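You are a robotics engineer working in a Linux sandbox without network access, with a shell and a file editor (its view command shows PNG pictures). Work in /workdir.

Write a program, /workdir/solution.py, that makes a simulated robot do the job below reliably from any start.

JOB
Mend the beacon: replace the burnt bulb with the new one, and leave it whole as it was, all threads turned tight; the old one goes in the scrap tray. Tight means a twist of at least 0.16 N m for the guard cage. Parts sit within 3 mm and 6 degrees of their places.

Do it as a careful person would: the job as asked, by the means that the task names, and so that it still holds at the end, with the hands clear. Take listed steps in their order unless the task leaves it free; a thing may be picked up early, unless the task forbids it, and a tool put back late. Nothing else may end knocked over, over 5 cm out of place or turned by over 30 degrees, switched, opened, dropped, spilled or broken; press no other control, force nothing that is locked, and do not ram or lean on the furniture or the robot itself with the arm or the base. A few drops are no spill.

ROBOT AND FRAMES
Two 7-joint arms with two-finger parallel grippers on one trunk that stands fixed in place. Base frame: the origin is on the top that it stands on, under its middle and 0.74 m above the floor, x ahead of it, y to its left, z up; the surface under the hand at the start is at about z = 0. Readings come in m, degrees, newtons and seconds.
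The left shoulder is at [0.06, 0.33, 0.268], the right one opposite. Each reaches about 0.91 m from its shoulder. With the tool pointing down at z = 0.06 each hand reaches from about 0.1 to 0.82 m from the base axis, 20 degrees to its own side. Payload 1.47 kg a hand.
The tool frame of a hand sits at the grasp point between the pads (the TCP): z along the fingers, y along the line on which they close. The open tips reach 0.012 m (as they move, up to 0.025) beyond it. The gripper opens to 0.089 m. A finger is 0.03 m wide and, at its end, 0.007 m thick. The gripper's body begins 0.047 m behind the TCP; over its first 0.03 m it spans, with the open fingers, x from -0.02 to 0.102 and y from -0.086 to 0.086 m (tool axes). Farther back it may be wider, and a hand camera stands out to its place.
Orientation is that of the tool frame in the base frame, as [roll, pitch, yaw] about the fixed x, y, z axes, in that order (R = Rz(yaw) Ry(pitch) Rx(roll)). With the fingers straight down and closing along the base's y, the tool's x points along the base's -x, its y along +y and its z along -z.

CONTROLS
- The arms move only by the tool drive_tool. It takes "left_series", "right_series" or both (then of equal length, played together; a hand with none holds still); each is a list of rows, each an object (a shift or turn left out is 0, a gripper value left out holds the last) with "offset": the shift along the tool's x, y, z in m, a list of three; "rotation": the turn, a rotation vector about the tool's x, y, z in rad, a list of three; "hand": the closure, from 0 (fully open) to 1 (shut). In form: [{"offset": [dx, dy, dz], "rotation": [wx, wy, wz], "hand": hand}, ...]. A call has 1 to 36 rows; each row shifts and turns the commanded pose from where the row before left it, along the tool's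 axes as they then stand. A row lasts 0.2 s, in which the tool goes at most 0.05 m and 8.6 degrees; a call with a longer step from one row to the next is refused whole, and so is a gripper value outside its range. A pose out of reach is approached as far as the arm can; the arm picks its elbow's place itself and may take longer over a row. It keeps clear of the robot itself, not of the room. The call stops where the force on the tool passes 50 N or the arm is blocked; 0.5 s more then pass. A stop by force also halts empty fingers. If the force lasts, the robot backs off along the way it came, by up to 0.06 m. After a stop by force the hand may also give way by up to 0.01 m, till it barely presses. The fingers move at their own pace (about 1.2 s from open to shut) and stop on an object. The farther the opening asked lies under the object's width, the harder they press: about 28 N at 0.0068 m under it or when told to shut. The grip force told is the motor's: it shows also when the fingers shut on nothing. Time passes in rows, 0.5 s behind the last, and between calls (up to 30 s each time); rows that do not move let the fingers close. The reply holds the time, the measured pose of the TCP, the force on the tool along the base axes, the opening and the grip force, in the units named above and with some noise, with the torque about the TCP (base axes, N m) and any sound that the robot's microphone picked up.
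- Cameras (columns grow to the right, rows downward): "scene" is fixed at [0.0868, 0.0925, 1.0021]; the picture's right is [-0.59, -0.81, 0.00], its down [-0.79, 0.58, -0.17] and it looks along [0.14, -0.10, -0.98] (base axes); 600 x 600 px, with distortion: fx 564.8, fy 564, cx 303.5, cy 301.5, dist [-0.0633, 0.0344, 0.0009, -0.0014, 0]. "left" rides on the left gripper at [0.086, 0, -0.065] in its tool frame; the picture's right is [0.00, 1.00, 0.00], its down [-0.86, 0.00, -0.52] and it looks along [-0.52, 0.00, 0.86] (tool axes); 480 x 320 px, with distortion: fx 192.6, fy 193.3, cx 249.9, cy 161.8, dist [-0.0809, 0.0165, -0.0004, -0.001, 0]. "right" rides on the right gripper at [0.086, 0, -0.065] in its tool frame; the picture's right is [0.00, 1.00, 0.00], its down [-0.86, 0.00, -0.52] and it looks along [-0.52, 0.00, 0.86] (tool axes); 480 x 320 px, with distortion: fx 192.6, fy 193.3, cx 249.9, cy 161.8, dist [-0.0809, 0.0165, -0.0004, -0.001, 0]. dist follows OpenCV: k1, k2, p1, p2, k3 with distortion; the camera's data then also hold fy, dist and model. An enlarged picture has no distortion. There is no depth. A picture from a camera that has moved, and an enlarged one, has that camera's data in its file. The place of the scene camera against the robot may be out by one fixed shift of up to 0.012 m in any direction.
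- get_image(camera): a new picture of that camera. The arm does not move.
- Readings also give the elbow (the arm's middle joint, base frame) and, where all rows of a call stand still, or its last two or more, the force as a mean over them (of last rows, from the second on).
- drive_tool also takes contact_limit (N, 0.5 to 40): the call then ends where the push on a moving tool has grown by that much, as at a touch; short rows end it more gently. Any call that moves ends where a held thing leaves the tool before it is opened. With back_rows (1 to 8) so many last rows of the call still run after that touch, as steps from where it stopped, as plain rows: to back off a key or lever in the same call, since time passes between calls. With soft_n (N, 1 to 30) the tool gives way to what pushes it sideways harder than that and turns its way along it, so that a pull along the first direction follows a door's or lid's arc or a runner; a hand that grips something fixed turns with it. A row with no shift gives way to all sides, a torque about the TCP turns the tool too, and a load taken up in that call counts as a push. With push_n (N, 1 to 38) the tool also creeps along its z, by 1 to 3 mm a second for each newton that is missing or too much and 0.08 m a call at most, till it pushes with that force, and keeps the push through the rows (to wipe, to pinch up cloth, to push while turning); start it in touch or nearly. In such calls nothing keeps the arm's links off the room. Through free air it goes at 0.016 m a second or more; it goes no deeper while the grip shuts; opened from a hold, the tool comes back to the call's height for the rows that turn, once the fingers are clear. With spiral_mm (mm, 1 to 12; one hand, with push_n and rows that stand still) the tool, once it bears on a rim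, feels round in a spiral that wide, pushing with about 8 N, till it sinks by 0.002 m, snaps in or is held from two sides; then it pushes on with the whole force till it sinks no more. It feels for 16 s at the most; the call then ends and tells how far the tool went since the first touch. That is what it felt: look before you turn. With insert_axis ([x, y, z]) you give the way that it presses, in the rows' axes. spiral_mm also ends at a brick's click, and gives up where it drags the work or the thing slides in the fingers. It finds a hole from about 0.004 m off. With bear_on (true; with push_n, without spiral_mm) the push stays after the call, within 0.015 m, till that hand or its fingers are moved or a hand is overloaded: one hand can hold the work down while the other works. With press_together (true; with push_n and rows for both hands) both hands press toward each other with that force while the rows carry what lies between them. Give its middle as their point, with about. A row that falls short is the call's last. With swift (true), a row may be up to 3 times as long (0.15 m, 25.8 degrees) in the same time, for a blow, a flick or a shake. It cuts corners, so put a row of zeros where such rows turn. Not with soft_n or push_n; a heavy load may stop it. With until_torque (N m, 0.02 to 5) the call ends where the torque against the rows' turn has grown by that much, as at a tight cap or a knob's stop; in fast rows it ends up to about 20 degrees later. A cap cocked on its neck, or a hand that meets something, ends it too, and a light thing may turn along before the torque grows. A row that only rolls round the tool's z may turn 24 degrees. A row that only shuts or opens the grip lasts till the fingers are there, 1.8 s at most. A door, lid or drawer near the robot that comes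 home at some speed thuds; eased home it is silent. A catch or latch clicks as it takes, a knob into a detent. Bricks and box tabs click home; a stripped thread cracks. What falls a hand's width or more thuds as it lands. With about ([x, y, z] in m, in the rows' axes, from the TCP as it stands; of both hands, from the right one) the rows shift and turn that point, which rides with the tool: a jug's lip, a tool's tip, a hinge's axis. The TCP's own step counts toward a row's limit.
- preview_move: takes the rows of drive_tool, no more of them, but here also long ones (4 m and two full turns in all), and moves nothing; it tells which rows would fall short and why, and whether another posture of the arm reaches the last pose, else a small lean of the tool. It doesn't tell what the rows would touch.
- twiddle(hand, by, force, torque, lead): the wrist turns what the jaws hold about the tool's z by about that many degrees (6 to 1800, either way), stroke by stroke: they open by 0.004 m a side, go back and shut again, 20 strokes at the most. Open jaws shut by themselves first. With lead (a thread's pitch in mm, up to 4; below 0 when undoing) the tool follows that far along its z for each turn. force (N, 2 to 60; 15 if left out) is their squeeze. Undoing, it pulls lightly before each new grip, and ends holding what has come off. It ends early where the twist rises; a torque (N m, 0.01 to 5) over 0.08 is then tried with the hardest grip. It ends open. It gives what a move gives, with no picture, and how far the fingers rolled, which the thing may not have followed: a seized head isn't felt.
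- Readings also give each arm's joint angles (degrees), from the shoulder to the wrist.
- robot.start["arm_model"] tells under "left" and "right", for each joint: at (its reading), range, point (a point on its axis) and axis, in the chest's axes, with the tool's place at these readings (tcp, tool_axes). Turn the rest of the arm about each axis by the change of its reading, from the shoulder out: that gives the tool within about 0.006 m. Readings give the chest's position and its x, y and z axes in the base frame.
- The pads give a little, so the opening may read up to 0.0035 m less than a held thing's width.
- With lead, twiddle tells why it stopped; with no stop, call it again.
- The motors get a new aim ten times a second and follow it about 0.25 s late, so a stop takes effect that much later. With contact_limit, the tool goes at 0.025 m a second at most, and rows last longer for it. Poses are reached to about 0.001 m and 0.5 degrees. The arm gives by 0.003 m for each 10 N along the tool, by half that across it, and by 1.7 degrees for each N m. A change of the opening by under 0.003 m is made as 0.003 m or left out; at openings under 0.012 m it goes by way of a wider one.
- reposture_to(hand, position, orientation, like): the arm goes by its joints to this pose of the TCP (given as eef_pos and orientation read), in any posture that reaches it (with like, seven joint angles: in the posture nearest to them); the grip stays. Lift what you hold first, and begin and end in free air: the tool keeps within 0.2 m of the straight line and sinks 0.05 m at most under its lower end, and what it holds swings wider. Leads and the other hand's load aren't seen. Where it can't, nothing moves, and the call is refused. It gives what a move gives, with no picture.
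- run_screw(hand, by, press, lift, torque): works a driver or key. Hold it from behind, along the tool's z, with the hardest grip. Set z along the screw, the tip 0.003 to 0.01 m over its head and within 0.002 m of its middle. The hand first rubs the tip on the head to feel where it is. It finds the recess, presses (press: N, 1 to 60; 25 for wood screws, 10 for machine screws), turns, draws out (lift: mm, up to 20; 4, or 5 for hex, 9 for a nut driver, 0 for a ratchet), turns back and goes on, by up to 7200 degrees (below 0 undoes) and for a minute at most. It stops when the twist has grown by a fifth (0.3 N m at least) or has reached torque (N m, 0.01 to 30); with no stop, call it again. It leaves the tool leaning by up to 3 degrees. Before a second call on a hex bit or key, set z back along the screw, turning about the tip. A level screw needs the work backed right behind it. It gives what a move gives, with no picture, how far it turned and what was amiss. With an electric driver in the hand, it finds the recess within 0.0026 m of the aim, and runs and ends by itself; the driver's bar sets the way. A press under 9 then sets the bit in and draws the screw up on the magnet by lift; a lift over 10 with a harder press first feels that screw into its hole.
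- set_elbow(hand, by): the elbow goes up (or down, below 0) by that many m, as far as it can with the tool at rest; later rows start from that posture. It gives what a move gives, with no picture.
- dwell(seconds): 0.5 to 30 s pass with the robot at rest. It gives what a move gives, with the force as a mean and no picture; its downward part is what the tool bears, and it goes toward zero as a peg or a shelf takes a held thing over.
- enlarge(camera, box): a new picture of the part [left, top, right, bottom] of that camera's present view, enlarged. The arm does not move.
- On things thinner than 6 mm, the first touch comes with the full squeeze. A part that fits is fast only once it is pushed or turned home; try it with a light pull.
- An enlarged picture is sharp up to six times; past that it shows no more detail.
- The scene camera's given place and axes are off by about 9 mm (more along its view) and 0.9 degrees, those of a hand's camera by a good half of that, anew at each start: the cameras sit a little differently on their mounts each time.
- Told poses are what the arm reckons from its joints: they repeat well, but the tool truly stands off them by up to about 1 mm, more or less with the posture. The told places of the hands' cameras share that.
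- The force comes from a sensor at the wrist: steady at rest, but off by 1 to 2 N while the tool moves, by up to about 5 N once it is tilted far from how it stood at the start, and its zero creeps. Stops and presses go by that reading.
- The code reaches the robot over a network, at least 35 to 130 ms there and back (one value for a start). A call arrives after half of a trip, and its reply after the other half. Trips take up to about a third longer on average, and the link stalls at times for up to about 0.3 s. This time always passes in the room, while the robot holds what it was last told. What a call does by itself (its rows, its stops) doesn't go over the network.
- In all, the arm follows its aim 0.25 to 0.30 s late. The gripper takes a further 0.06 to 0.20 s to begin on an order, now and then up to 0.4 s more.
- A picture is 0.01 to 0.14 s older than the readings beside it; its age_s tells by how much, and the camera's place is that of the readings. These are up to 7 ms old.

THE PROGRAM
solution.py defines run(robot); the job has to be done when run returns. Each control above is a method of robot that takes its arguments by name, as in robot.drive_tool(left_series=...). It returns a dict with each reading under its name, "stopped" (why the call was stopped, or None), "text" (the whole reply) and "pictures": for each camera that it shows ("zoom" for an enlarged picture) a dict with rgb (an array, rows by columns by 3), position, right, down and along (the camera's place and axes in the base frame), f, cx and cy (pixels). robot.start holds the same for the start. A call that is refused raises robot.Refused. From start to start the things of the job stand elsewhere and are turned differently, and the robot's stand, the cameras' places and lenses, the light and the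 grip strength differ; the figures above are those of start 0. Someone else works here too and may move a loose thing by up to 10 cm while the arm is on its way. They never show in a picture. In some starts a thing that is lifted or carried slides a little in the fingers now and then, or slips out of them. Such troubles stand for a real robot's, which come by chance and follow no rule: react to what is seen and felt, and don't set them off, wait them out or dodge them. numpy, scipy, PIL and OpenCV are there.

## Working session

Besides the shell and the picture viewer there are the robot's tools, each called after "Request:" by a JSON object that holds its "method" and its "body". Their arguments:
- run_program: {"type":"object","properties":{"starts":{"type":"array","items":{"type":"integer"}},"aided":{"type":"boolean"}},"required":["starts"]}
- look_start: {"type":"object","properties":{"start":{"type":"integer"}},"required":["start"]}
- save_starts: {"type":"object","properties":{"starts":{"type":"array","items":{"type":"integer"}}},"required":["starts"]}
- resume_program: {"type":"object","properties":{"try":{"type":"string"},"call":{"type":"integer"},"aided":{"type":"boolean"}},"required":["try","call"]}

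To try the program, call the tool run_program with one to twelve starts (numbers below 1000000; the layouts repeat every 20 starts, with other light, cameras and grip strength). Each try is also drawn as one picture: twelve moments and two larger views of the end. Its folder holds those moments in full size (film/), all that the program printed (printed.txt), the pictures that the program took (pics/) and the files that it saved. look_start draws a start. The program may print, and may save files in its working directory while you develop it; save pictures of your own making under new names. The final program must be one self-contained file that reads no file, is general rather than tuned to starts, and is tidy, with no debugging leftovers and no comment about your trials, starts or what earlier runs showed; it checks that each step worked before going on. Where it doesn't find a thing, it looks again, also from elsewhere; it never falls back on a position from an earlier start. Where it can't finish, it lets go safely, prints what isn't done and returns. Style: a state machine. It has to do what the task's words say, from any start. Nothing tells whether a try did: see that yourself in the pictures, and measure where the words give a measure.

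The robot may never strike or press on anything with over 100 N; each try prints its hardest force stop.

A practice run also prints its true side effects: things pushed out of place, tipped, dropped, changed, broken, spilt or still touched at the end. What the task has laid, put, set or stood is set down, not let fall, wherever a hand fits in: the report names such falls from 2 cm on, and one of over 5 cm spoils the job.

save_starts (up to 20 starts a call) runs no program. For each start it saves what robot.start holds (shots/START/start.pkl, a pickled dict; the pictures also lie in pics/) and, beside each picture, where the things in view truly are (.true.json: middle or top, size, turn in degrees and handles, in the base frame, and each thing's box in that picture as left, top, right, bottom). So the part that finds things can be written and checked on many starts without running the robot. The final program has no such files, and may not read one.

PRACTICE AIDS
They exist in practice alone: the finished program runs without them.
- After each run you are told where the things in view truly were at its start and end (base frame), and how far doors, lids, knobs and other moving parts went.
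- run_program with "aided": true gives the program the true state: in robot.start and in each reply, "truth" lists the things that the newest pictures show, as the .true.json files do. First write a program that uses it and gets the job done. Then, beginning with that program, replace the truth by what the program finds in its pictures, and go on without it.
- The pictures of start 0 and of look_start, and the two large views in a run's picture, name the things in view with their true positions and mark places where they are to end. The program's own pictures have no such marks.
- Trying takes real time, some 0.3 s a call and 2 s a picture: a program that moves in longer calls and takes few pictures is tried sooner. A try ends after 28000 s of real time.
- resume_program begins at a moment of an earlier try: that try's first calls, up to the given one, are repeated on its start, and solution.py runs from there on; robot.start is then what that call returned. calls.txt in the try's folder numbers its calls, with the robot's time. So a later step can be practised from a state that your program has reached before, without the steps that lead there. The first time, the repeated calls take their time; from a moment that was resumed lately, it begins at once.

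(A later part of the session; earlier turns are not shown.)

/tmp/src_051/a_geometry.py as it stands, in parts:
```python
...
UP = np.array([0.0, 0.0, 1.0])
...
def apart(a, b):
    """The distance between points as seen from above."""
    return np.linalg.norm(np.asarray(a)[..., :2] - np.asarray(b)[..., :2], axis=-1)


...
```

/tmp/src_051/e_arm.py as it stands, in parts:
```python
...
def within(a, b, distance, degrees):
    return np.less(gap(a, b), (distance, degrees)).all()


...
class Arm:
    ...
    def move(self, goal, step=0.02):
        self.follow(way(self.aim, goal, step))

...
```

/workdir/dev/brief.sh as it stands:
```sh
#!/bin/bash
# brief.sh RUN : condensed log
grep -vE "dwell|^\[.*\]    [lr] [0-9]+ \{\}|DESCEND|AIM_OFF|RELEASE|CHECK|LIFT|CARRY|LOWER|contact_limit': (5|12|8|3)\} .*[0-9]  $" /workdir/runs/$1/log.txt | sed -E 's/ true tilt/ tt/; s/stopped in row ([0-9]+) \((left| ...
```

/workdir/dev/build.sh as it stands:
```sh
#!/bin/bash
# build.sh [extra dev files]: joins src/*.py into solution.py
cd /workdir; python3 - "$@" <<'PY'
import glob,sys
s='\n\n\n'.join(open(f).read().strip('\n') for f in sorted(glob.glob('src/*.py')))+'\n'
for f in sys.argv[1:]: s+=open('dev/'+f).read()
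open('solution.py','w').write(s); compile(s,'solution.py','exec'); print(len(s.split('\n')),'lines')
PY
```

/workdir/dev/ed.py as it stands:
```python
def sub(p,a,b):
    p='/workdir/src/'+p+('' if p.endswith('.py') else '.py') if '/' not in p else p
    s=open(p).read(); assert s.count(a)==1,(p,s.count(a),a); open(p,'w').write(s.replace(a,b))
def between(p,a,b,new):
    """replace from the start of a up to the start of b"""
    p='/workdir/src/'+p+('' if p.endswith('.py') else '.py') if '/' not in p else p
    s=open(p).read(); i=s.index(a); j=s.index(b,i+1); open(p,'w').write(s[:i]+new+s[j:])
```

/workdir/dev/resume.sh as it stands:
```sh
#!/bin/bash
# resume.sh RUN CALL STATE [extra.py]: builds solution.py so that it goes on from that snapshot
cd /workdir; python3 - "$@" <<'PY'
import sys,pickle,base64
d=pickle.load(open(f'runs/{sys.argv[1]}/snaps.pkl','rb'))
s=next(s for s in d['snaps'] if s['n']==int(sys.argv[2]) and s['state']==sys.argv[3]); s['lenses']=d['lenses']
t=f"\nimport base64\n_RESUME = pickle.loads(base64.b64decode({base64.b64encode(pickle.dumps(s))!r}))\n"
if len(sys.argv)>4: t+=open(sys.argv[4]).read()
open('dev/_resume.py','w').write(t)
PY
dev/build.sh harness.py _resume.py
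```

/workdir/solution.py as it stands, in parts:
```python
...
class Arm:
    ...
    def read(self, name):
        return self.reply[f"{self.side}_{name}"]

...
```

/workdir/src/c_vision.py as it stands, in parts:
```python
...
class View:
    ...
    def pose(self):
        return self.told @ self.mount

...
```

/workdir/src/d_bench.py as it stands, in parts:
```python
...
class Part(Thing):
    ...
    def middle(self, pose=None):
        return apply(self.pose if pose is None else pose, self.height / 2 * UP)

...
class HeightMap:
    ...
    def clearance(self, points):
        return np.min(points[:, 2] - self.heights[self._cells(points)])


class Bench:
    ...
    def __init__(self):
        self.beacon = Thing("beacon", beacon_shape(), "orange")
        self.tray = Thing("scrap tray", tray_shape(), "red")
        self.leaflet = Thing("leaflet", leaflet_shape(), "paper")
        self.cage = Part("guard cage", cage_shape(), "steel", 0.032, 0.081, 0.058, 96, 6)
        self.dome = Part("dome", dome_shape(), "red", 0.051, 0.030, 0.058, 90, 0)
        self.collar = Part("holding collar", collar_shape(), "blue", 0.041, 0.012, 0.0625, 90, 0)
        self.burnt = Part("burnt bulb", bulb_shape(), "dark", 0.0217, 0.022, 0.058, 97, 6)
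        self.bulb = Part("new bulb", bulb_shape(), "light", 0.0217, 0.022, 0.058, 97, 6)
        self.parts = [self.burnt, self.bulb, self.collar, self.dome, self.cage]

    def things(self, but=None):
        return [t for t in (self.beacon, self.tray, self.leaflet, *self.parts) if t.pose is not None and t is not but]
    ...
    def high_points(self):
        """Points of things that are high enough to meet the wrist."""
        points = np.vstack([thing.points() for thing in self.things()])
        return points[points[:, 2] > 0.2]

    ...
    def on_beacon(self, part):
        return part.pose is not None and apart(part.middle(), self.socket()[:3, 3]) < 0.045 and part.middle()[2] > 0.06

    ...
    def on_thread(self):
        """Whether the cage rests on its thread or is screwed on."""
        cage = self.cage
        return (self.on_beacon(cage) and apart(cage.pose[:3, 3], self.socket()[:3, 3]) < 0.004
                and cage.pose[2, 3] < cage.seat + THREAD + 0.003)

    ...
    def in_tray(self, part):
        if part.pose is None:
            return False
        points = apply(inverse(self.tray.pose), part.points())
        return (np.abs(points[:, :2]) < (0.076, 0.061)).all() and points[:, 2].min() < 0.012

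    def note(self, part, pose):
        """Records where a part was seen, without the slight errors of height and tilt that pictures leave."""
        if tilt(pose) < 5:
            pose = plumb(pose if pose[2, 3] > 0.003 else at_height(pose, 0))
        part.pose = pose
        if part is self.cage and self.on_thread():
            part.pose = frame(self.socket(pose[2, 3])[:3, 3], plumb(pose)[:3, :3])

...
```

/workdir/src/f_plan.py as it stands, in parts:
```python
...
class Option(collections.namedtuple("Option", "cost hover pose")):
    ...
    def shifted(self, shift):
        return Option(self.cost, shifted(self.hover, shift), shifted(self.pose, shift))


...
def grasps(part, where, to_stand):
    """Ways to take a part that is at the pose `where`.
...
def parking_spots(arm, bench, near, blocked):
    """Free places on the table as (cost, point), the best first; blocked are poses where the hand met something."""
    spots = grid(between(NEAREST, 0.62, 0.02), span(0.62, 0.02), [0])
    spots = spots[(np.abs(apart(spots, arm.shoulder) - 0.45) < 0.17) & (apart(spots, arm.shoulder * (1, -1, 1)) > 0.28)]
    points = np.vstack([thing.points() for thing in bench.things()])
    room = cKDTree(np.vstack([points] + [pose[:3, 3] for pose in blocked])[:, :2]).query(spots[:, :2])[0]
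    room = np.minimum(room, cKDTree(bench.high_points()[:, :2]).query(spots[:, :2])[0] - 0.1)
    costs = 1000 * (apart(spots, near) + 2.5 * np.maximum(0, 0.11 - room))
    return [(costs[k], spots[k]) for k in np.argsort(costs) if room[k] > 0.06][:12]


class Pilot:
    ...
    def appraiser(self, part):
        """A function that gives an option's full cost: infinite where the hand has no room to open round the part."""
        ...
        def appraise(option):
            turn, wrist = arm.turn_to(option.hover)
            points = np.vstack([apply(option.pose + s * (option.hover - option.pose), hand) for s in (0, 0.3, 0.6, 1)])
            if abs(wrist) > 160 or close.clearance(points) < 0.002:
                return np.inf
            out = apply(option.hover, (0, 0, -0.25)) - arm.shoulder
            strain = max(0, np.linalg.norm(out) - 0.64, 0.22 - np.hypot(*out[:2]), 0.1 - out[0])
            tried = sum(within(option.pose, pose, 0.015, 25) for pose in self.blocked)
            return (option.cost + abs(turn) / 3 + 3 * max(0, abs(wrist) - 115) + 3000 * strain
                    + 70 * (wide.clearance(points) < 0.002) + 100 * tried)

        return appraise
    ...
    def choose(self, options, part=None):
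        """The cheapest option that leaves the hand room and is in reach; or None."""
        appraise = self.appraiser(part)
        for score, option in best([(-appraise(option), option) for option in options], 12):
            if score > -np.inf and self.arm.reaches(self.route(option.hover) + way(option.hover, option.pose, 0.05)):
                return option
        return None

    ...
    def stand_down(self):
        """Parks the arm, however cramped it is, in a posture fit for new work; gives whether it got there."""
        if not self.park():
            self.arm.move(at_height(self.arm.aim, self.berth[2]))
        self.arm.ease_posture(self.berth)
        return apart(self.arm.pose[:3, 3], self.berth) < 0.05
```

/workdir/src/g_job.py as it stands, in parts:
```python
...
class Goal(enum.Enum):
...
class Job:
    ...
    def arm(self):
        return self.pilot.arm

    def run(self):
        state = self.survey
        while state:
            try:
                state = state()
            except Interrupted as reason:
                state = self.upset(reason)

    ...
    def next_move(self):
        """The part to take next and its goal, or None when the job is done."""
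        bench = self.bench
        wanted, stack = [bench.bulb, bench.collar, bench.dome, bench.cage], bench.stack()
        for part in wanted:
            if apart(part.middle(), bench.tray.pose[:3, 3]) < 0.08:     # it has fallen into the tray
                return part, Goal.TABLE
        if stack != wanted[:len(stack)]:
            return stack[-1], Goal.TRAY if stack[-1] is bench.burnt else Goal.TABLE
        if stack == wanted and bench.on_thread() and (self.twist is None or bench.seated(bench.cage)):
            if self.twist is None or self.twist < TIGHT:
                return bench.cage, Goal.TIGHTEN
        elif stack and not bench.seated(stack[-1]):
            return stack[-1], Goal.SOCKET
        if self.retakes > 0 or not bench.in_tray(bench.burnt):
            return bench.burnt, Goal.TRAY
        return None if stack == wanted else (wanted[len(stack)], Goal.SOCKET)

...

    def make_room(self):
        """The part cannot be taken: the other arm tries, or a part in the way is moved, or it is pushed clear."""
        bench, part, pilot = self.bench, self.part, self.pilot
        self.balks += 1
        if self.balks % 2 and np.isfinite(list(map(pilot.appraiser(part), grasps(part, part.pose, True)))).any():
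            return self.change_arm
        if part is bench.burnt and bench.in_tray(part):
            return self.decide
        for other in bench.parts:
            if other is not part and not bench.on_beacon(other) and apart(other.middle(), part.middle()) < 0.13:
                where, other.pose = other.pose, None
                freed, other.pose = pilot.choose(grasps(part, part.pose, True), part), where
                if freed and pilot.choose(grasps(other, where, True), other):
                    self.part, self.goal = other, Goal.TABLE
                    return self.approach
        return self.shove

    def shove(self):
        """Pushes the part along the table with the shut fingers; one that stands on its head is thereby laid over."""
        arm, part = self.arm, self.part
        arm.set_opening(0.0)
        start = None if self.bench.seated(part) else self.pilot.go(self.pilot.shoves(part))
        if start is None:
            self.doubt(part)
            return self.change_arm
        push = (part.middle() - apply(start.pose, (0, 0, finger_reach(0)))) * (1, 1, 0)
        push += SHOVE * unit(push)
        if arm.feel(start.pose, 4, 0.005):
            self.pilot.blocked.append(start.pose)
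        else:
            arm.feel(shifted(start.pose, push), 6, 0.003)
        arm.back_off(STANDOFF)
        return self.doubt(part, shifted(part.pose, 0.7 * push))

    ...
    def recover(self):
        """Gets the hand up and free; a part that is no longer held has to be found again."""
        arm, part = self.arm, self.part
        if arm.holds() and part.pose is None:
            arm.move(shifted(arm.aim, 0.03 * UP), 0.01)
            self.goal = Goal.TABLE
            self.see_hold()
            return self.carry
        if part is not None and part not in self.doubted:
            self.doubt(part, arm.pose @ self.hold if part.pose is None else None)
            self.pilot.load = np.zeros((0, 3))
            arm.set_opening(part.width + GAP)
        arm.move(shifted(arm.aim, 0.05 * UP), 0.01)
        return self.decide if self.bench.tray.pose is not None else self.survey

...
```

```bash
cd /workdir/dev; python3 - <<'E'
from ed import *
between('g_job','''    def make_room(self):''','''    def shove(self):''','''    def make_room(self):
        """The part cannot be taken: the other arm tries, or the parts near it are moved away, or it is pushed clear."""
        bench, part, pilot = self.bench, self.part, self.pilot
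        self.balks += 1
        if self.balks % 2 and np.isfinite(list(map(pilot.appraiser(part), grasps(part, part.pose, True)))).any():
            return self.change_arm
        if part is bench.burnt and bench.in_tray(part):
            return self.decide
        for other in bench.neighbours(part):
            if pilot.choose(grasps(other, other.pose, True), other):
                bench.cramped.append(part.middle())
                self.part, self.goal = other, Goal.TABLE
                return self.approach
        return self.shove

''')
sub('g_job','''            if apart(part.middle(), bench.tray.pose[:3, 3]) < 0.08:     # it has fallen into the tray
''','''            if bench.at_tray(part):
''')
sub('d_bench','''    def note(self, part, pose):''','''    def at_tray(self, part):
        """Whether the part is in the tray or on its rim."""
        return apart(part.middle(), self.tray.pose[:3, 3]) < 0.08

    def neighbours(self, part):
        """The loose parts near one; what is in the tray is only in the way of what is there too."""
        return [other for other in self.parts if other is not part and apart(other.middle(), part.middle()) < 0.155
                and not self.on_beacon(other) and (self.at_tray(part) or not self.at_tray(other))]

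    def note(self, part, pose):''')
sub('d_bench','''        self.parts = [self.burnt, self.bulb, self.collar, self.dome, self.cage]
''','''        self.parts = [self.burnt, self.bulb, self.collar, self.dome, self.cage]
        self.cramped = []       # places round which room has had to be made
''')
sub('f_plan','''    room = np.minimum(room, cKDTree(bench.high_points()[:, :2]).query(spots[:, :2])[0] - 0.1)
''','''    shunned = np.vstack([bench.high_points(), *bench.cramped])
    room = np.minimum(room, cKDTree(shunned[:, :2]).query(spots[:, :2])[0] - 0.1)
''')
sub('f_plan','''            if abs(wrist) > 160 or close.clearance(points) < 0.002:
                return np.inf
''','''            tried = sum(within(option.pose, pose, 0.015, 25) for pose in self.blocked)
            if abs(wrist) > 160 or tried > 1 or close.clearance(points) < 0.002:
                return np.inf
''')
sub('f_plan','''            tried = sum(within(option.pose, pose, 0.015, 25) for pose in self.blocked)
            return (''','''            return (''')
E
cd ..; grep -E "APPROACH (holding|new|dome)|MAKE_ROOM" runs/055_start164/log.txt | tail -24 | head -4; dev/resume.sh 055_start164 404 approach
```

```text
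[246  586.4] APPROACH holding collar TABLE left elbow (68.1 283.1 562.0)
[288  671.1] APPROACH new bulb SOCKET left elbow (162.1 258.9 537.8)
[404  942.9] APPROACH new bulb SOCKET left elbow (105.1 108.2 461.0)
[404  942.9] MAKE_ROOM new bulb SOCKET left elbow (105.1 108.2 461.0)
1876 lines
```

Request:
{"method": "resume_program", "body": {"try": "055_start164", "call": 404, "aided": true}}

```text
start 164: the program ran to its end; ended at 1573 s after 360 calls; force stops 0; side effects: none; picture: runs/056_start164/film.png
truly, at the start (base frame, m): bulb middle [0.241, 0.221, 0.029], turned -78.0 degrees; beacon dome middle [0.34, 0.15, 0.095], turned -90.0 degrees; guard cage middle [0.34, 0.15, 0.106], turned -90.0 degrees; scrap tray top [0.35, -0.08, 0.004], turned -90.0 degrees; leaflet middle [0.599, 0.175, 0.133], turned -77.0 degrees; scrap tray middle [0.35, -0.08, 0.015], turned -90.0 degrees
truly, at the end (base frame, m): bulb middle [0.34, 0.15, 0.087], turned -151.0 degrees; beacon dome middle [0.341, 0.15, 0.095], turned -66.0 degrees; guard cage middle [0.34, 0.15, 0.106], turned -34.0 degrees; burnt bulb middle [0.349, -0.08, 0.033], turned -89.0 degrees; scrap tray top [0.35, -0.08, 0.004], turned -90.0 degrees
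The beacon is mended; the cage was turned to 0.34 N m.
```

```bash
cd /workdir; python3 dev/odd.py 056 600;  dev/brief.sh 056_start164 130 | grep -E "^\[.{11}\] [A-Z]|pinpoint" | head -40; dev/resume.sh 055_start172 177 approach
```

```text
056_start164 t=1573.2 moves 21 upsets 2 handovers 2 twist 0.33999999999999997 trouble None cpu 95
    436:SEARCH new bulb; 440:confirm#6 new bulb 0.39 err3.6; 441:confirm#7 new bulb 0.31 err49.0; 442:confirm#8 new bulb 0.29 err22.4; 443:confirm#9 new bulb 0.24 err25.5; 444:confirm#10 new bulb 0.42 err1.4; 445:confirm#11 new bulb 0.41 err1.1; 446:confirm#12 new bulb 0.37 err65.0; 452:pinpoint#14 new bulb 0.54 err0.9; 458:pinpoint#16 new bulb 0.25 err79.1; 468:SEARCH new bulb; 472:confirm#18 new bulb 0.27 err8.2; 473:confirm#19 new bulb 0.32 err135.4; 474:confirm#20 new bulb 0.19 err174.9; 475:confirm#21 new bulb 0.25 err23.6; 476:confirm#22 new bulb 0.29 err7.6; 477:confirm#23 new bulb 0.45 err
[452 1019.7]   pinpoint #14 10.4s new bulb 0.54 (424.2 342.2 15.3) tilt 98.1 yaw 137 ERR (-0.8 0.2 0.3) tt 99 yaw 47.0
[458 1036.9]   pinpoint #16 7.3s new bulb 0.25 (495.3 311.3 34.1) tilt 147.6 yaw 78 ERR (70.3 -30.7 19.1) tt 99 yaw 47.0
[484 1088.6]   pinpoint #26 12.4s new bulb 0.50 (419.9 336.2 15.2) tilt 96.3 yaw 77 ERR (-1.1 -0.8 0.2) tt 97 yaw 47.0
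1876 lines
```

Request:
{"method": "resume_program", "body": {"try": "055_start172", "call": 177, "aided": true}}

```text
start 172: the program crashed; ended at 543 s after 130 calls; force stops 0; side effects: none; picture: runs/057_start172/film.png
truly, at the start (base frame, m): bulb middle [0.19, 0.141, 0.029], turned 59.0 degrees; beacon dome middle [0.34, 0.15, 0.095], turned -90.0 degrees; guard cage middle [0.34, 0.15, 0.106], turned -90.0 degrees; scrap tray top [0.35, -0.08, 0.004], turned -90.0 degrees; scrap tray middle [0.35, -0.08, 0.015], turned -90.0 degrees; leaflet middle [0.538, 0.286, 0.133], turned -92.0 degrees
truly, at the end (base frame, m): bulb middle [0.34, 0.15, 0.087], turned 30.0 degrees; holding collar middle [0.399, 0.62, 0.021], turned 0.0 degrees; beacon dome middle [0.181, 0.001, 0.037], turned -110.0 degrees; guard cage middle [0.261, 0.542, 0.048], turned -30.0 degrees; burnt bulb middle [0.35, -0.08, 0.033], turned -90.0 degrees; scrap tray top [0.35, -0.08, 0.004], turned -90.0 degrees; box of beacon domes middle [0.73, 0.75, 0.05], turned -87.0 degrees; leaflet middle [0.538, 0.286, 0.133], turned -92.0 degrees
Traceback (most recent call last):
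  File "solution.py", line 1867, in run
    job.run()
    ~~~~~~~^^
  File "solution.py", line 1315, in run
    state = state()
  File "solution.py", line 1836, in g
    _log(name.upper(), self.part.name if self.part else '', self.goal.name if self.goal else '', self.arm.side, 'elbow', _v(self.arm.read('elbow')), *a); return f(self, *a)
                                                                                                                                                                 ~^^^^^^^^^^
  File "solution.py", line 1483, in approach
    if not self.pilot.go(grasps(part, part.pose, to_stand), part):
           ~~~~~~~~~~~~~^^^^^^^^^^^^^^^^^^^^^^^^^^^^^^^^^^^^^^^^^
  File "solution.py", line 1254, in go
    self.arm.follow(self.route(option.hover))
    ~~~~~~~~~~~~~~~^^^^^^^^^^^^^^^^^^^^^^^^^^
  File "solution.py", line 1011, in follow
    self._drive(poses + poses[-1:] * 2)
    ~~~~~~~~~~~^^^^^^^^^^^^^^^^^^^^^^^^
  File "solution.py", line 980, in _drive
    self.reply = self.robot.drive_tool(**{f"{self.side}_series": as_rows([start] + batch)}, **stops)
                 ~~~~~~~~~~~~~~~~~~~~~^^^^^^^^^^^^^^^^^^^^^^^^^^^^^^^^^^^^^^^^^^^^^^^^^^^^^^^^^^^^^^
  File "solution.py", line 1794, in call
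    r = getattr(s._r, name)(**kw); _S['n'] += 1; _S['t'] = r.get('t', _S['t'])
Refused: row 1 steps farther than a row can; nothing moved
```

```bash
cd /workdir; dev/brief.sh 057_start172 130 | grep -E "^\[.{11}\] [A-Z]|pinpoint" | head -40; dev/resume.sh 055_start154 239 approach
```

```text
[224  427.5]   pinpoint #9 0.2s holding collar 0.67 (417.3 461.0 12.5) tilt 179.8 yaw 179
[249  457.0]   pinpoint #15 0.2s holding collar 0.77 (414.5 470.2 13.6) tilt 179.4 yaw 180 ERR (-1.5 -0.8 0.6) tt 180 yaw -93.0
[272  490.4]   pinpoint #19 0.3s holding collar 0.76 (401.5 521.6 13.2) tilt 179.2 yaw 180
1876 lines
```

Request:
{"method": "resume_program", "body": {"try": "055_start154", "call": 239, "aided": true}}

```text
start 154: the program ran to its end; ended at 854 s after 210 calls; force stops 0; side effects: none; picture: runs/058_start154/film.png
truly, at the start (base frame, m): bulb middle [0.171, 0.014, 0.029], turned -13.0 degrees; beacon dome middle [0.29, 0.1, 0.095], turned -90.0 degrees; guard cage middle [0.29, 0.1, 0.106], turned -90.0 degrees; scrap tray top [0.3, -0.13, 0.004], turned -90.0 degrees; leaflet middle [0.537, 0.235, 0.133], turned -110.0 degrees; scrap tray middle [0.3, -0.13, 0.015], turned -90.0 degrees
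truly, at the end (base frame, m): bulb middle [0.291, 0.1, 0.087], turned -30.0 degrees; beacon dome middle [0.291, 0.1, 0.095], turned 78.0 degrees; guard cage middle [0.29, 0.1, 0.106], turned -153.0 degrees; burnt bulb middle [0.3, -0.131, 0.033], turned -90.0 degrees; scrap tray top [0.3, -0.13, 0.004], turned -90.0 degrees; box of beacon domes middle [0.68, 0.7, 0.05], turned -87.0 degrees; box of spare seals middle [0.695, -0.535, 0.03], turned -86.0 degrees
The beacon is mended; the cage was turned to 0.29 N m.
```

```bash
cd /workdir; dev/brief.sh 058_start154 130 | grep -E "^\[.{11}\] [A-Z]|pinpoint" | head -50
```

```text
[257  483.2]   pinpoint #4 0.4s dome 0.68 (386.7 192.1 24.1) tilt 88.9 yaw -132 ERR (0.7 0.1 -0.9) tt 90 yaw -42.0
[275  508.2]   pinpoint #9 0.4s dome 0.68 (386.9 191.9 24.1) tilt 89.1 yaw -133 ERR (0.9 -0.1 -0.9) tt 90 yaw -42.0
[320  586.7]   pinpoint #24 6.9s dome 0.63 (400.7 256.8 24.0) tilt 90.2 yaw 59 ERR (0.7 0.8 -1.0) tt 90 yaw -31.0
[347  640.0]   pinpoint #35 0.4s dome 0.65 (398.9 281.5 24.4) tilt 88.9 yaw -120 ERR (0.9 0.5 -0.6) tt 90 yaw -30.0
```

```bash
cd /workdir; grep -v "^ \|^Trace" runs/057_start172/log.txt | tail -42 | cut -c1-220
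```

```text
[259  475.9]    preview: left hand would fall short: row 10 (row 10: joint 5, 6 at its end (1 is at the shoulder); short by 0.022 m and 5.0 degrees; another posture of the arm reaches t
[260  475.9]    preview: left hand would fall short: row 7, 8, 9 (row 7: joint 5, 6 at its end (1 is at the shoulder); short by 0.01 m and 1.0 degrees; another posture of the arm reache
[261  475.9]    preview: left hand would fall short: row 9, 10 (row 9: joint 5, 6 at its end (1 is at the shoulder); short by 0.025 m and 5.0 degrees; another posture of the arm reaches
[264  481.9]    dwell (432.5 464.5 329.6) (419.3 -580.0 360.2)
[266  481.9]   confirm #17 0.1s holding collar 0.56 (401.9 521.0 13.7) tilt 178.9 yaw 180
[272  490.4]   pinpoint #19 0.3s holding collar 0.76 (401.5 521.6 13.2) tilt 179.2 yaw 180
[272  490.4] APPROACH holding collar SOCKET left elbow (282.1 286.0 461.9)
[274  492.9]    preview: left hand would fall short: row 14, 15, 16 (row 14: joint 5, 6 at its end (1 is at the shoulder); short by 0.007 m and 5.0 degrees; another posture of the arm r
[275  492.9]    preview: left hand would fall short: row 8, 9, 10, 11, 12, 14, 15 (row 8: joint 6 at its end (1 is at the shoulder); short by 0.006 m and 5.0 degrees; another posture of
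[278  501.1]   confirm #20 0.1s holding collar 0.69 (401.4 522.9 13.5) tilt 179.6 yaw -180
[280  502.9] DESCEND holding collar SOCKET left elbow (76.9 53.2 376.2)
[281  506.9]    l 16 {'contact_limit': 5} p=(395.4 511.2 30.6) F=[-1.8, 2.4, -0.7] Tz=-0.36 w=0.0624 j7=-123.1 e=0.38  
[282  506.9]   between_jaws #21 0.0s holding collar 0.84 (401.3 522.3 13.8) tilt 179.8 yaw -180
[283  508.7] LIFT holding collar SOCKET left elbow (175.0 80.9 383.9)
[284  510.6]    l 6 {'contact_limit': 12} p=(395.6 510.6 60.6) F=[-1.6, 2.5, -1.2] Tz=-0.35 w=0.0408 j7=-124.4 e=0.40  
[285  510.6]   in_hand #22 0.1s holding collar 0.94 hold (3.3 -0.2 13.2) swing 120.0 | (402.0 521.8 43.7) tilt 179.7 yaw -180 ERR (-1.0 -0.2 0.7) true tilt 180 yaw -91.0
[285  510.6] CARRY holding collar SOCKET left elbow (158.9 82.9 401.8)
[287  517.7] AIM_OFF holding collar TABLE left elbow (245.9 530.0 387.1)
[288  517.7]   in_hand #23 0.1s holding collar 0.87 hold (3.2 -0.2 13.5) swing 120.0 | (399.2 620.1 130.8) tilt 90.0 yaw -179 ERR (-0.8 0.1 -0.2) true tilt 91 yaw -1.0
[288  517.7] LOWER holding collar TABLE left elbow (245.9 530.0 387.1)
[290  527.2]    l 36 {'contact_limit': 3} p=(399.9 635.5 53.6) F=[-0.8, -0.4, 1.7] Tz=0.05 w=0.0408 j7=-156.5 e=0.35  
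[291  528.3]    dwell (400.0 635.5 53.8) (419.3 -580.0 360.2)
[292  529.4]    l 2 {'contact_limit': 3} p=(400.5 637.2 49.7) F=[-0.6, -0.3, 1.9] Tz=0.04 w=0.0408 j7=-156.5 e=0.35  
[293  533.7]    l 24 {'contact_limit': 3} p=(400.8 637.1 33.5) F=[-0.7, -0.3, 2.8] Tz=0.05 w=0.0408 j7=-156.9 e=0.34 stopped in row 19 (left hand): the force on the to 
[293  533.7] RELEASE holding collar TABLE left elbow (256.0 543.0 337.0)
[295  537.0]    l 9 {} p=(399.6 670.6 94.2) F=[-0.9, -0.2, 2.2] Tz=0.05 w=0.0628 j7=-140.4 e=0.31  ['left hand out of reach, approached as far as the arm can: row 7 (row 7: joint 5, 6 at its end (1 is at the sho']
[296  538.2]    dwell (399.7 670.4 93.9) (419.3 -580.0 360.2)
[296  538.2] CHECK holding collar TABLE left elbow (230.0 571.0 312.2)
[297  538.2]   confirm #24 0.1s holding collar 0.79 (398.5 619.5 20.3) tilt 89.5 yaw -180 ERR (-0.5 -0.5 -0.7) true tilt 90 yaw 0.0
[297  538.2] APPROACH holding collar SOCKET left elbow (230.0 571.0 312.2)
[298  538.2]    preview: left hand would fall short: row 1 (row 1: joint 5, 6 at its end (1 is at the shoulder); short by 0.021 m and 0.0 degrees; another posture of the arm reaches the
[299  538.2]    preview: left hand would fall short: row 1 (row 1: joint 5, 6 at its end (1 is at the shoulder); short by 0.021 m and 0.0 degrees; another posture of the arm reaches the
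[300  538.2]    preview: left hand would fall short: row 1 (row 1: joint 5, 6 at its end (1 is at the shoulder); short by 0.021 m and 0.0 degrees; another posture of the arm reaches the
[301  538.2]    preview: left hand would fall short: row 1 (row 1: joint 5, 6 at its end (1 is at the shoulder); short by 0.021 m and 0.0 degrees; another posture of the arm reaches the
[302  538.2]    preview: left hand would fall short: row 2 (row 2: joint 5, 6 at its end (1 is at the shoulder); short by 0.021 m and 0.0 degrees; another posture of the arm reaches the
[304  540.6]    l 36 {} p=(398.8 668.9 114.4) F=[-0.6, -0.6, 1.9] Tz=0.04 w=0.0628 j7=-140.3 e=0.33  ['left hand out of reach, approached as far as the arm can: row 2 (row 2: joint 5, 6 at its end (1 is at the sho']
[305  541.7]    dwell (398.8 668.8 114.0) (419.3 -580.0 360.2)
[306  542.8]    dwell (398.8 668.8 114.1) (419.3 -580.0 360.2)
[306  542.8] Traceback (most recent call last):
Refused: row 1 steps farther than a row can; nothing moved

[306  542.8] END moves 11 upsets 1 handovers 0 twist None trouble None cpu 16
```

```bash
cd /workdir/dev; python3 - <<'E'
from ed import *
sub('g_job','''            except Interrupted as reason:
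''','''            except (Interrupted, self.arm.robot.Refused) as reason:
''')
sub('g_job','''        arm.move(shifted(arm.aim, 0.05 * UP), 0.01)
        return self.decide if''','''        clear = shifted(arm.aim, 0.05 * UP)
        arm.move(clear, 0.01)
        if not within(arm.pose, clear, 0.01, 5):
            self.pilot.stand_down()
        return self.decide if''')
E
cd ..; grep -E "APPROACH" runs/057_start172/log.txt | tail -1; sed -n '288,300p' runs/057_start172/calls.txt;  dev/resume.sh 057_start172 297 approach
```

```text
[297  538.2] APPROACH holding collar SOCKET left elbow (230.0 571.0 312.2)
288 517.9 s enlarge
289 519.4 s drive_tool
290 527.2 s drive_tool
291 528.3 s dwell
292 529.4 s drive_tool
293 533.7 s drive_tool
294 535.0 s drive_tool
295 537.0 s drive_tool
296 538.2 s dwell
297 538.3 s enlarge
298 538.8 s preview_move
299 539.0 s preview_move
300 539.1 s preview_move
1879 lines
```

Request:
{"method": "resume_program", "body": {"try": "057_start172", "call": 297, "aided": true}}

```text
start 172: the program ran to its end; ended at 835 s after 163 calls; force stops 0; side effects: none; picture: runs/059_start172/film.png
truly, at the start (base frame, m): bulb middle [0.19, 0.141, 0.029], turned 59.0 degrees; beacon dome middle [0.34, 0.15, 0.095], turned -90.0 degrees; guard cage middle [0.34, 0.15, 0.106], turned -90.0 degrees; scrap tray top [0.35, -0.08, 0.004], turned -90.0 degrees; scrap tray middle [0.35, -0.08, 0.015], turned -90.0 degrees; leaflet middle [0.538, 0.286, 0.133], turned -92.0 degrees
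truly, at the end (base frame, m): bulb middle [0.34, 0.15, 0.087], turned 30.0 degrees; holding collar middle [0.34, 0.15, 0.075], turned 128.0 degrees; beacon dome middle [0.34, 0.15, 0.095], turned -89.0 degrees; guard cage middle [0.34, 0.15, 0.106], turned -30.0 degrees; burnt bulb middle [0.35, -0.08, 0.033], turned -90.0 degrees; scrap tray top [0.35, -0.08, 0.004], turned -90.0 degrees; leaflet middle [0.538, 0.286, 0.133], turned -92.0 degrees
The beacon is mended; the cage was turned to 0.29 N m.
```

```bash
cd /workdir; grep -v preview runs/059_start172/log.txt | cut -c1-170 | head -50
```

```text
[297    0.0] APPROACH holding collar SOCKET left elbow (229.8 571.1 311.9)
[304  540.6]    l 36 {} p=(398.9 668.9 114.6) F=[-0.6, -0.6, 1.9] Tz=0.04 w=0.0628 j7=-140.3 e=0.33  ['left hand out of reach, approached as far as the arm can: row 2 (ro
[305  541.7]    dwell (398.9 668.8 114.2) (419.3 -580.0 360.2)
[306  542.8]    dwell (398.9 668.8 114.3) (419.3 -580.0 360.2)
[306  542.8] UPSET holding collar SOCKET left elbow (226.1 568.9 330.8) row 1 steps farther than a row can; nothing moved
[306  542.8] RECOVER holding collar SOCKET left elbow (226.1 568.9 330.8)
[307  544.0]    l 7 {} p=(397.8 667.8 124.3) F=[-0.7, -0.3, 2.0] Tz=0.04 w=0.0628 j7=-140.1 e=0.34  ['left hand out of reach, approached as far as the arm can: row 2 (row
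[308  545.1]    dwell (398.0 667.6 125.3) (419.3 -580.0 360.2)
[309  546.2]    dwell (398.0 667.6 125.2) (419.3 -580.0 360.2)
[312  554.1]    l 0 {'hand': 'left', 'position': [0.42, 0.58, 0.36], 'orientation': [-180.0, 0.0, -128.09785988731164], 'like': [65.5, -49.1, -23.7, 120.7, -18.5, 105.3, 
[312  554.1] SEARCH holding collar SOCKET left elbow (37.8 395.0 557.9)
[315  563.2]    dwell (427.6 570.2 331.3) (419.3 -580.0 360.2)
[318  564.7]   confirm #1 0.1s holding collar 0.89 (399.2 618.5 20.4) tilt 87.4 yaw 179 ERR (0.2 -1.5 -0.6) true tilt 90 yaw 0.0
[324  573.2]   pinpoint #3 0.3s holding collar 0.80 (398.6 619.2 19.5) tilt 89.5 yaw 1 ERR (-0.4 -0.8 -1.5) true tilt 90 yaw 0.0
[324  573.2] APPROACH holding collar SOCKET left elbow (118.9 368.1 556.9)
[327  578.6]   confirm #4 0.1s holding collar 0.82 (398.7 619.6 20.0) tilt 89.9 yaw -179 ERR (-0.3 -0.4 -1.0) true tilt 90 yaw 0.0
[331  588.1]   confirm #5 0.2s holding collar 0.80 (398.0 617.9 20.6) tilt 89.0 yaw 180 ERR (-1.0 -2.1 -0.4) true tilt 90 yaw 0.0
[333  590.1] DESCEND holding collar SOCKET left elbow (92.2 352.0 563.1)
[334  593.8]    l 15 {'contact_limit': 5} p=(399.0 593.8 31.2) F=[-1.9, 0.6, -0.2] Tz=-0.15 w=0.0628 j7=-59.5 e=0.54  
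[335  593.8]   between_jaws #6 0.0s holding collar 0.85 (398.0 616.4 20.4) tilt 88.8 yaw -179 ERR (-1.0 -3.6 -0.6) true tilt 90 yaw 0.0
[336  596.1] LIFT holding collar SOCKET left elbow (170.1 365.1 542.0)
[337  598.0]    l 6 {'contact_limit': 12} p=(399.3 593.5 61.8) F=[-1.8, 0.6, -0.4] Tz=-0.14 w=0.0408 j7=-67.0 e=0.55  
[338  598.0]   in_hand #7 0.1s holding collar 0.88 hold (-25.4 -0.1 26.7) swing 60.7 | (398.8 616.0 51.1) tilt 89.7 yaw -180 ERR (-1.2 -4.0 0.1) true tilt 90 yaw 0.0
[338  598.0] CARRY holding collar SOCKET left elbow (139.1 361.0 553.0)
[340  604.5] AIM_OFF holding collar TABLE left elbow (155.1 364.0 547.9)
[341  604.5]   in_hand #8 0.1s holding collar 0.75 hold (-25.6 -0.1 27.2) swing 60.7 | (360.1 378.8 121.7) tilt 0.6 yaw 149 ERR (-0.9 -0.2 2.7) true tilt 1 yaw 66.0
[341  604.5] LOWER holding collar TABLE left elbow (155.1 364.0 547.9)
[343  614.0]    l 36 {'contact_limit': 3} p=(361.4 391.7 57.8) F=[-1.6, -1.1, 2.5] Tz=0.2 w=0.0408 j7=-170.7 e=0.51  
[344  615.1]    l 2 {'contact_limit': 3} p=(360.8 391.5 53.0) F=[-1.5, -0.9, 2.6] Tz=0.18 w=0.0408 j7=-171.3 e=0.50  
[345  619.0]    l 24 {'contact_limit': 3} p=(361.2 391.6 38.2) F=[-1.5, -1.0, 3.3] Tz=0.18 w=0.0408 j7=-173.0 e=0.50 stopped in row 16 (left hand): the force on the to 
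[345  619.0] RELEASE holding collar TABLE left elbow (247.9 371.9 495.1)
[347  622.7] CHECK holding collar TABLE left elbow (242.0 396.0 493.9)
[348  622.7]   confirm #9 0.1s holding collar 0.80 (360.7 379.5 13.2) tilt 0.6 yaw 149 ERR (-0.3 -0.5 0.2) true tilt 0 yaw 67.0
[348  622.7] APPROACH holding collar SOCKET left elbow (242.0 396.0 493.9)
[351  627.4]   confirm #10 0.1s holding collar 0.82 (360.6 379.3 13.2) tilt 0.2 yaw 149 ERR (-0.4 -0.7 0.2) true tilt 0 yaw 67.0
[353  629.2] DESCEND holding collar SOCKET left elbow (-0.9 343.1 559.1)
[354  632.9]    l 15 {'contact_limit': 5} p=(361.2 379.1 35.6) F=[-1.6, -0.2, 1.0] Tz=0.0 w=0.0624 j7=-67.4 e=0.57  
[355  632.9]   between_jaws #11 0.0s holding collar 0.83 (360.4 379.0 12.8) tilt 0.2 yaw 149 ERR (-0.6 -1.0 -0.2) true tilt 0 yaw 67.0
[356  634.9] LIFT holding collar SOCKET left elbow (78.8 341.0 564.8)
[357  636.7]    l 6 {'contact_limit': 12} p=(361.1 379.5 65.9) F=[-1.4, -0.1, 0.4] Tz=-0.01 w=0.0404 j7=-66.0 e=0.56  
[358  636.7]   in_hand #12 0.1s holding collar 0.89 hold (-0.2 -0.1 35.9) swing 0.2 | (360.6 379.4 42.8) tilt 0.1 yaw 149 ERR (-1.4 -0.6 -0.2) true tilt 0 yaw 67.0
[358  636.7] CARRY holding collar SOCKET left elbow (42.1 343.1 565.0)
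[361  643.5]    dwell (341.5 149.1 180.5) (419.3 -580.0 360.2)
[362  644.7]    dwell (341.5 149.1 180.5) (419.3 -580.0 360.2)
[362  644.7] AIM_OFF holding collar SOCKET left elbow (-22.1 321.0 554.0)
[363  644.7]   in_hand #13 0.1s holding collar 0.88 hold (-0.1 -0.2 36.0) swing 0.1 | (340.6 149.0 157.2) tilt 0.3 yaw -149 ERR (-0.4 0.0 -0.8) true tilt 0 yaw 128.0
[363  644.7]   sight_beacon #13 0.1s (339.2 149.6 0.0) tilt 0.0 yaw -90
[363  644.7] LOWER holding collar SOCKET left elbow (-22.1 321.0 554.0)
[365  652.5]    l 27 {'contact_limit': 3} p=(340.2 150.1 115.8) F=[-1.5, -0.1, 0.7] Tz=0.0 w=0.0404 j7=25.3 e=0.56  
[366  657.3]    l 25 {'contact_limit': 3} p=(340.0 149.9 97.9) F=[-1.5, 0.1, 1.4] Tz=-0.01 w=0.0404 j7=26.1 e=0.56 stopped in row 21 (left hand): the force on the to 
```

```bash
cd /workdir && dev/build.sh && wc solution.py && awk 'length>120' solution.py | wc -l && cp solution.py /tmp/solution_final_candidate.py && python -c "import ast;ast.parse(open('solution.py').read())" && grep -n "open(\|pickle\|truth\|debug\|TODO\|start 0\|trial" solution.py; ls
```

```text
1778 lines
 1777 10489 87897 solution.py
0
dev
log.txt
my
pics
runs
shots
solution.py
src
start0
```

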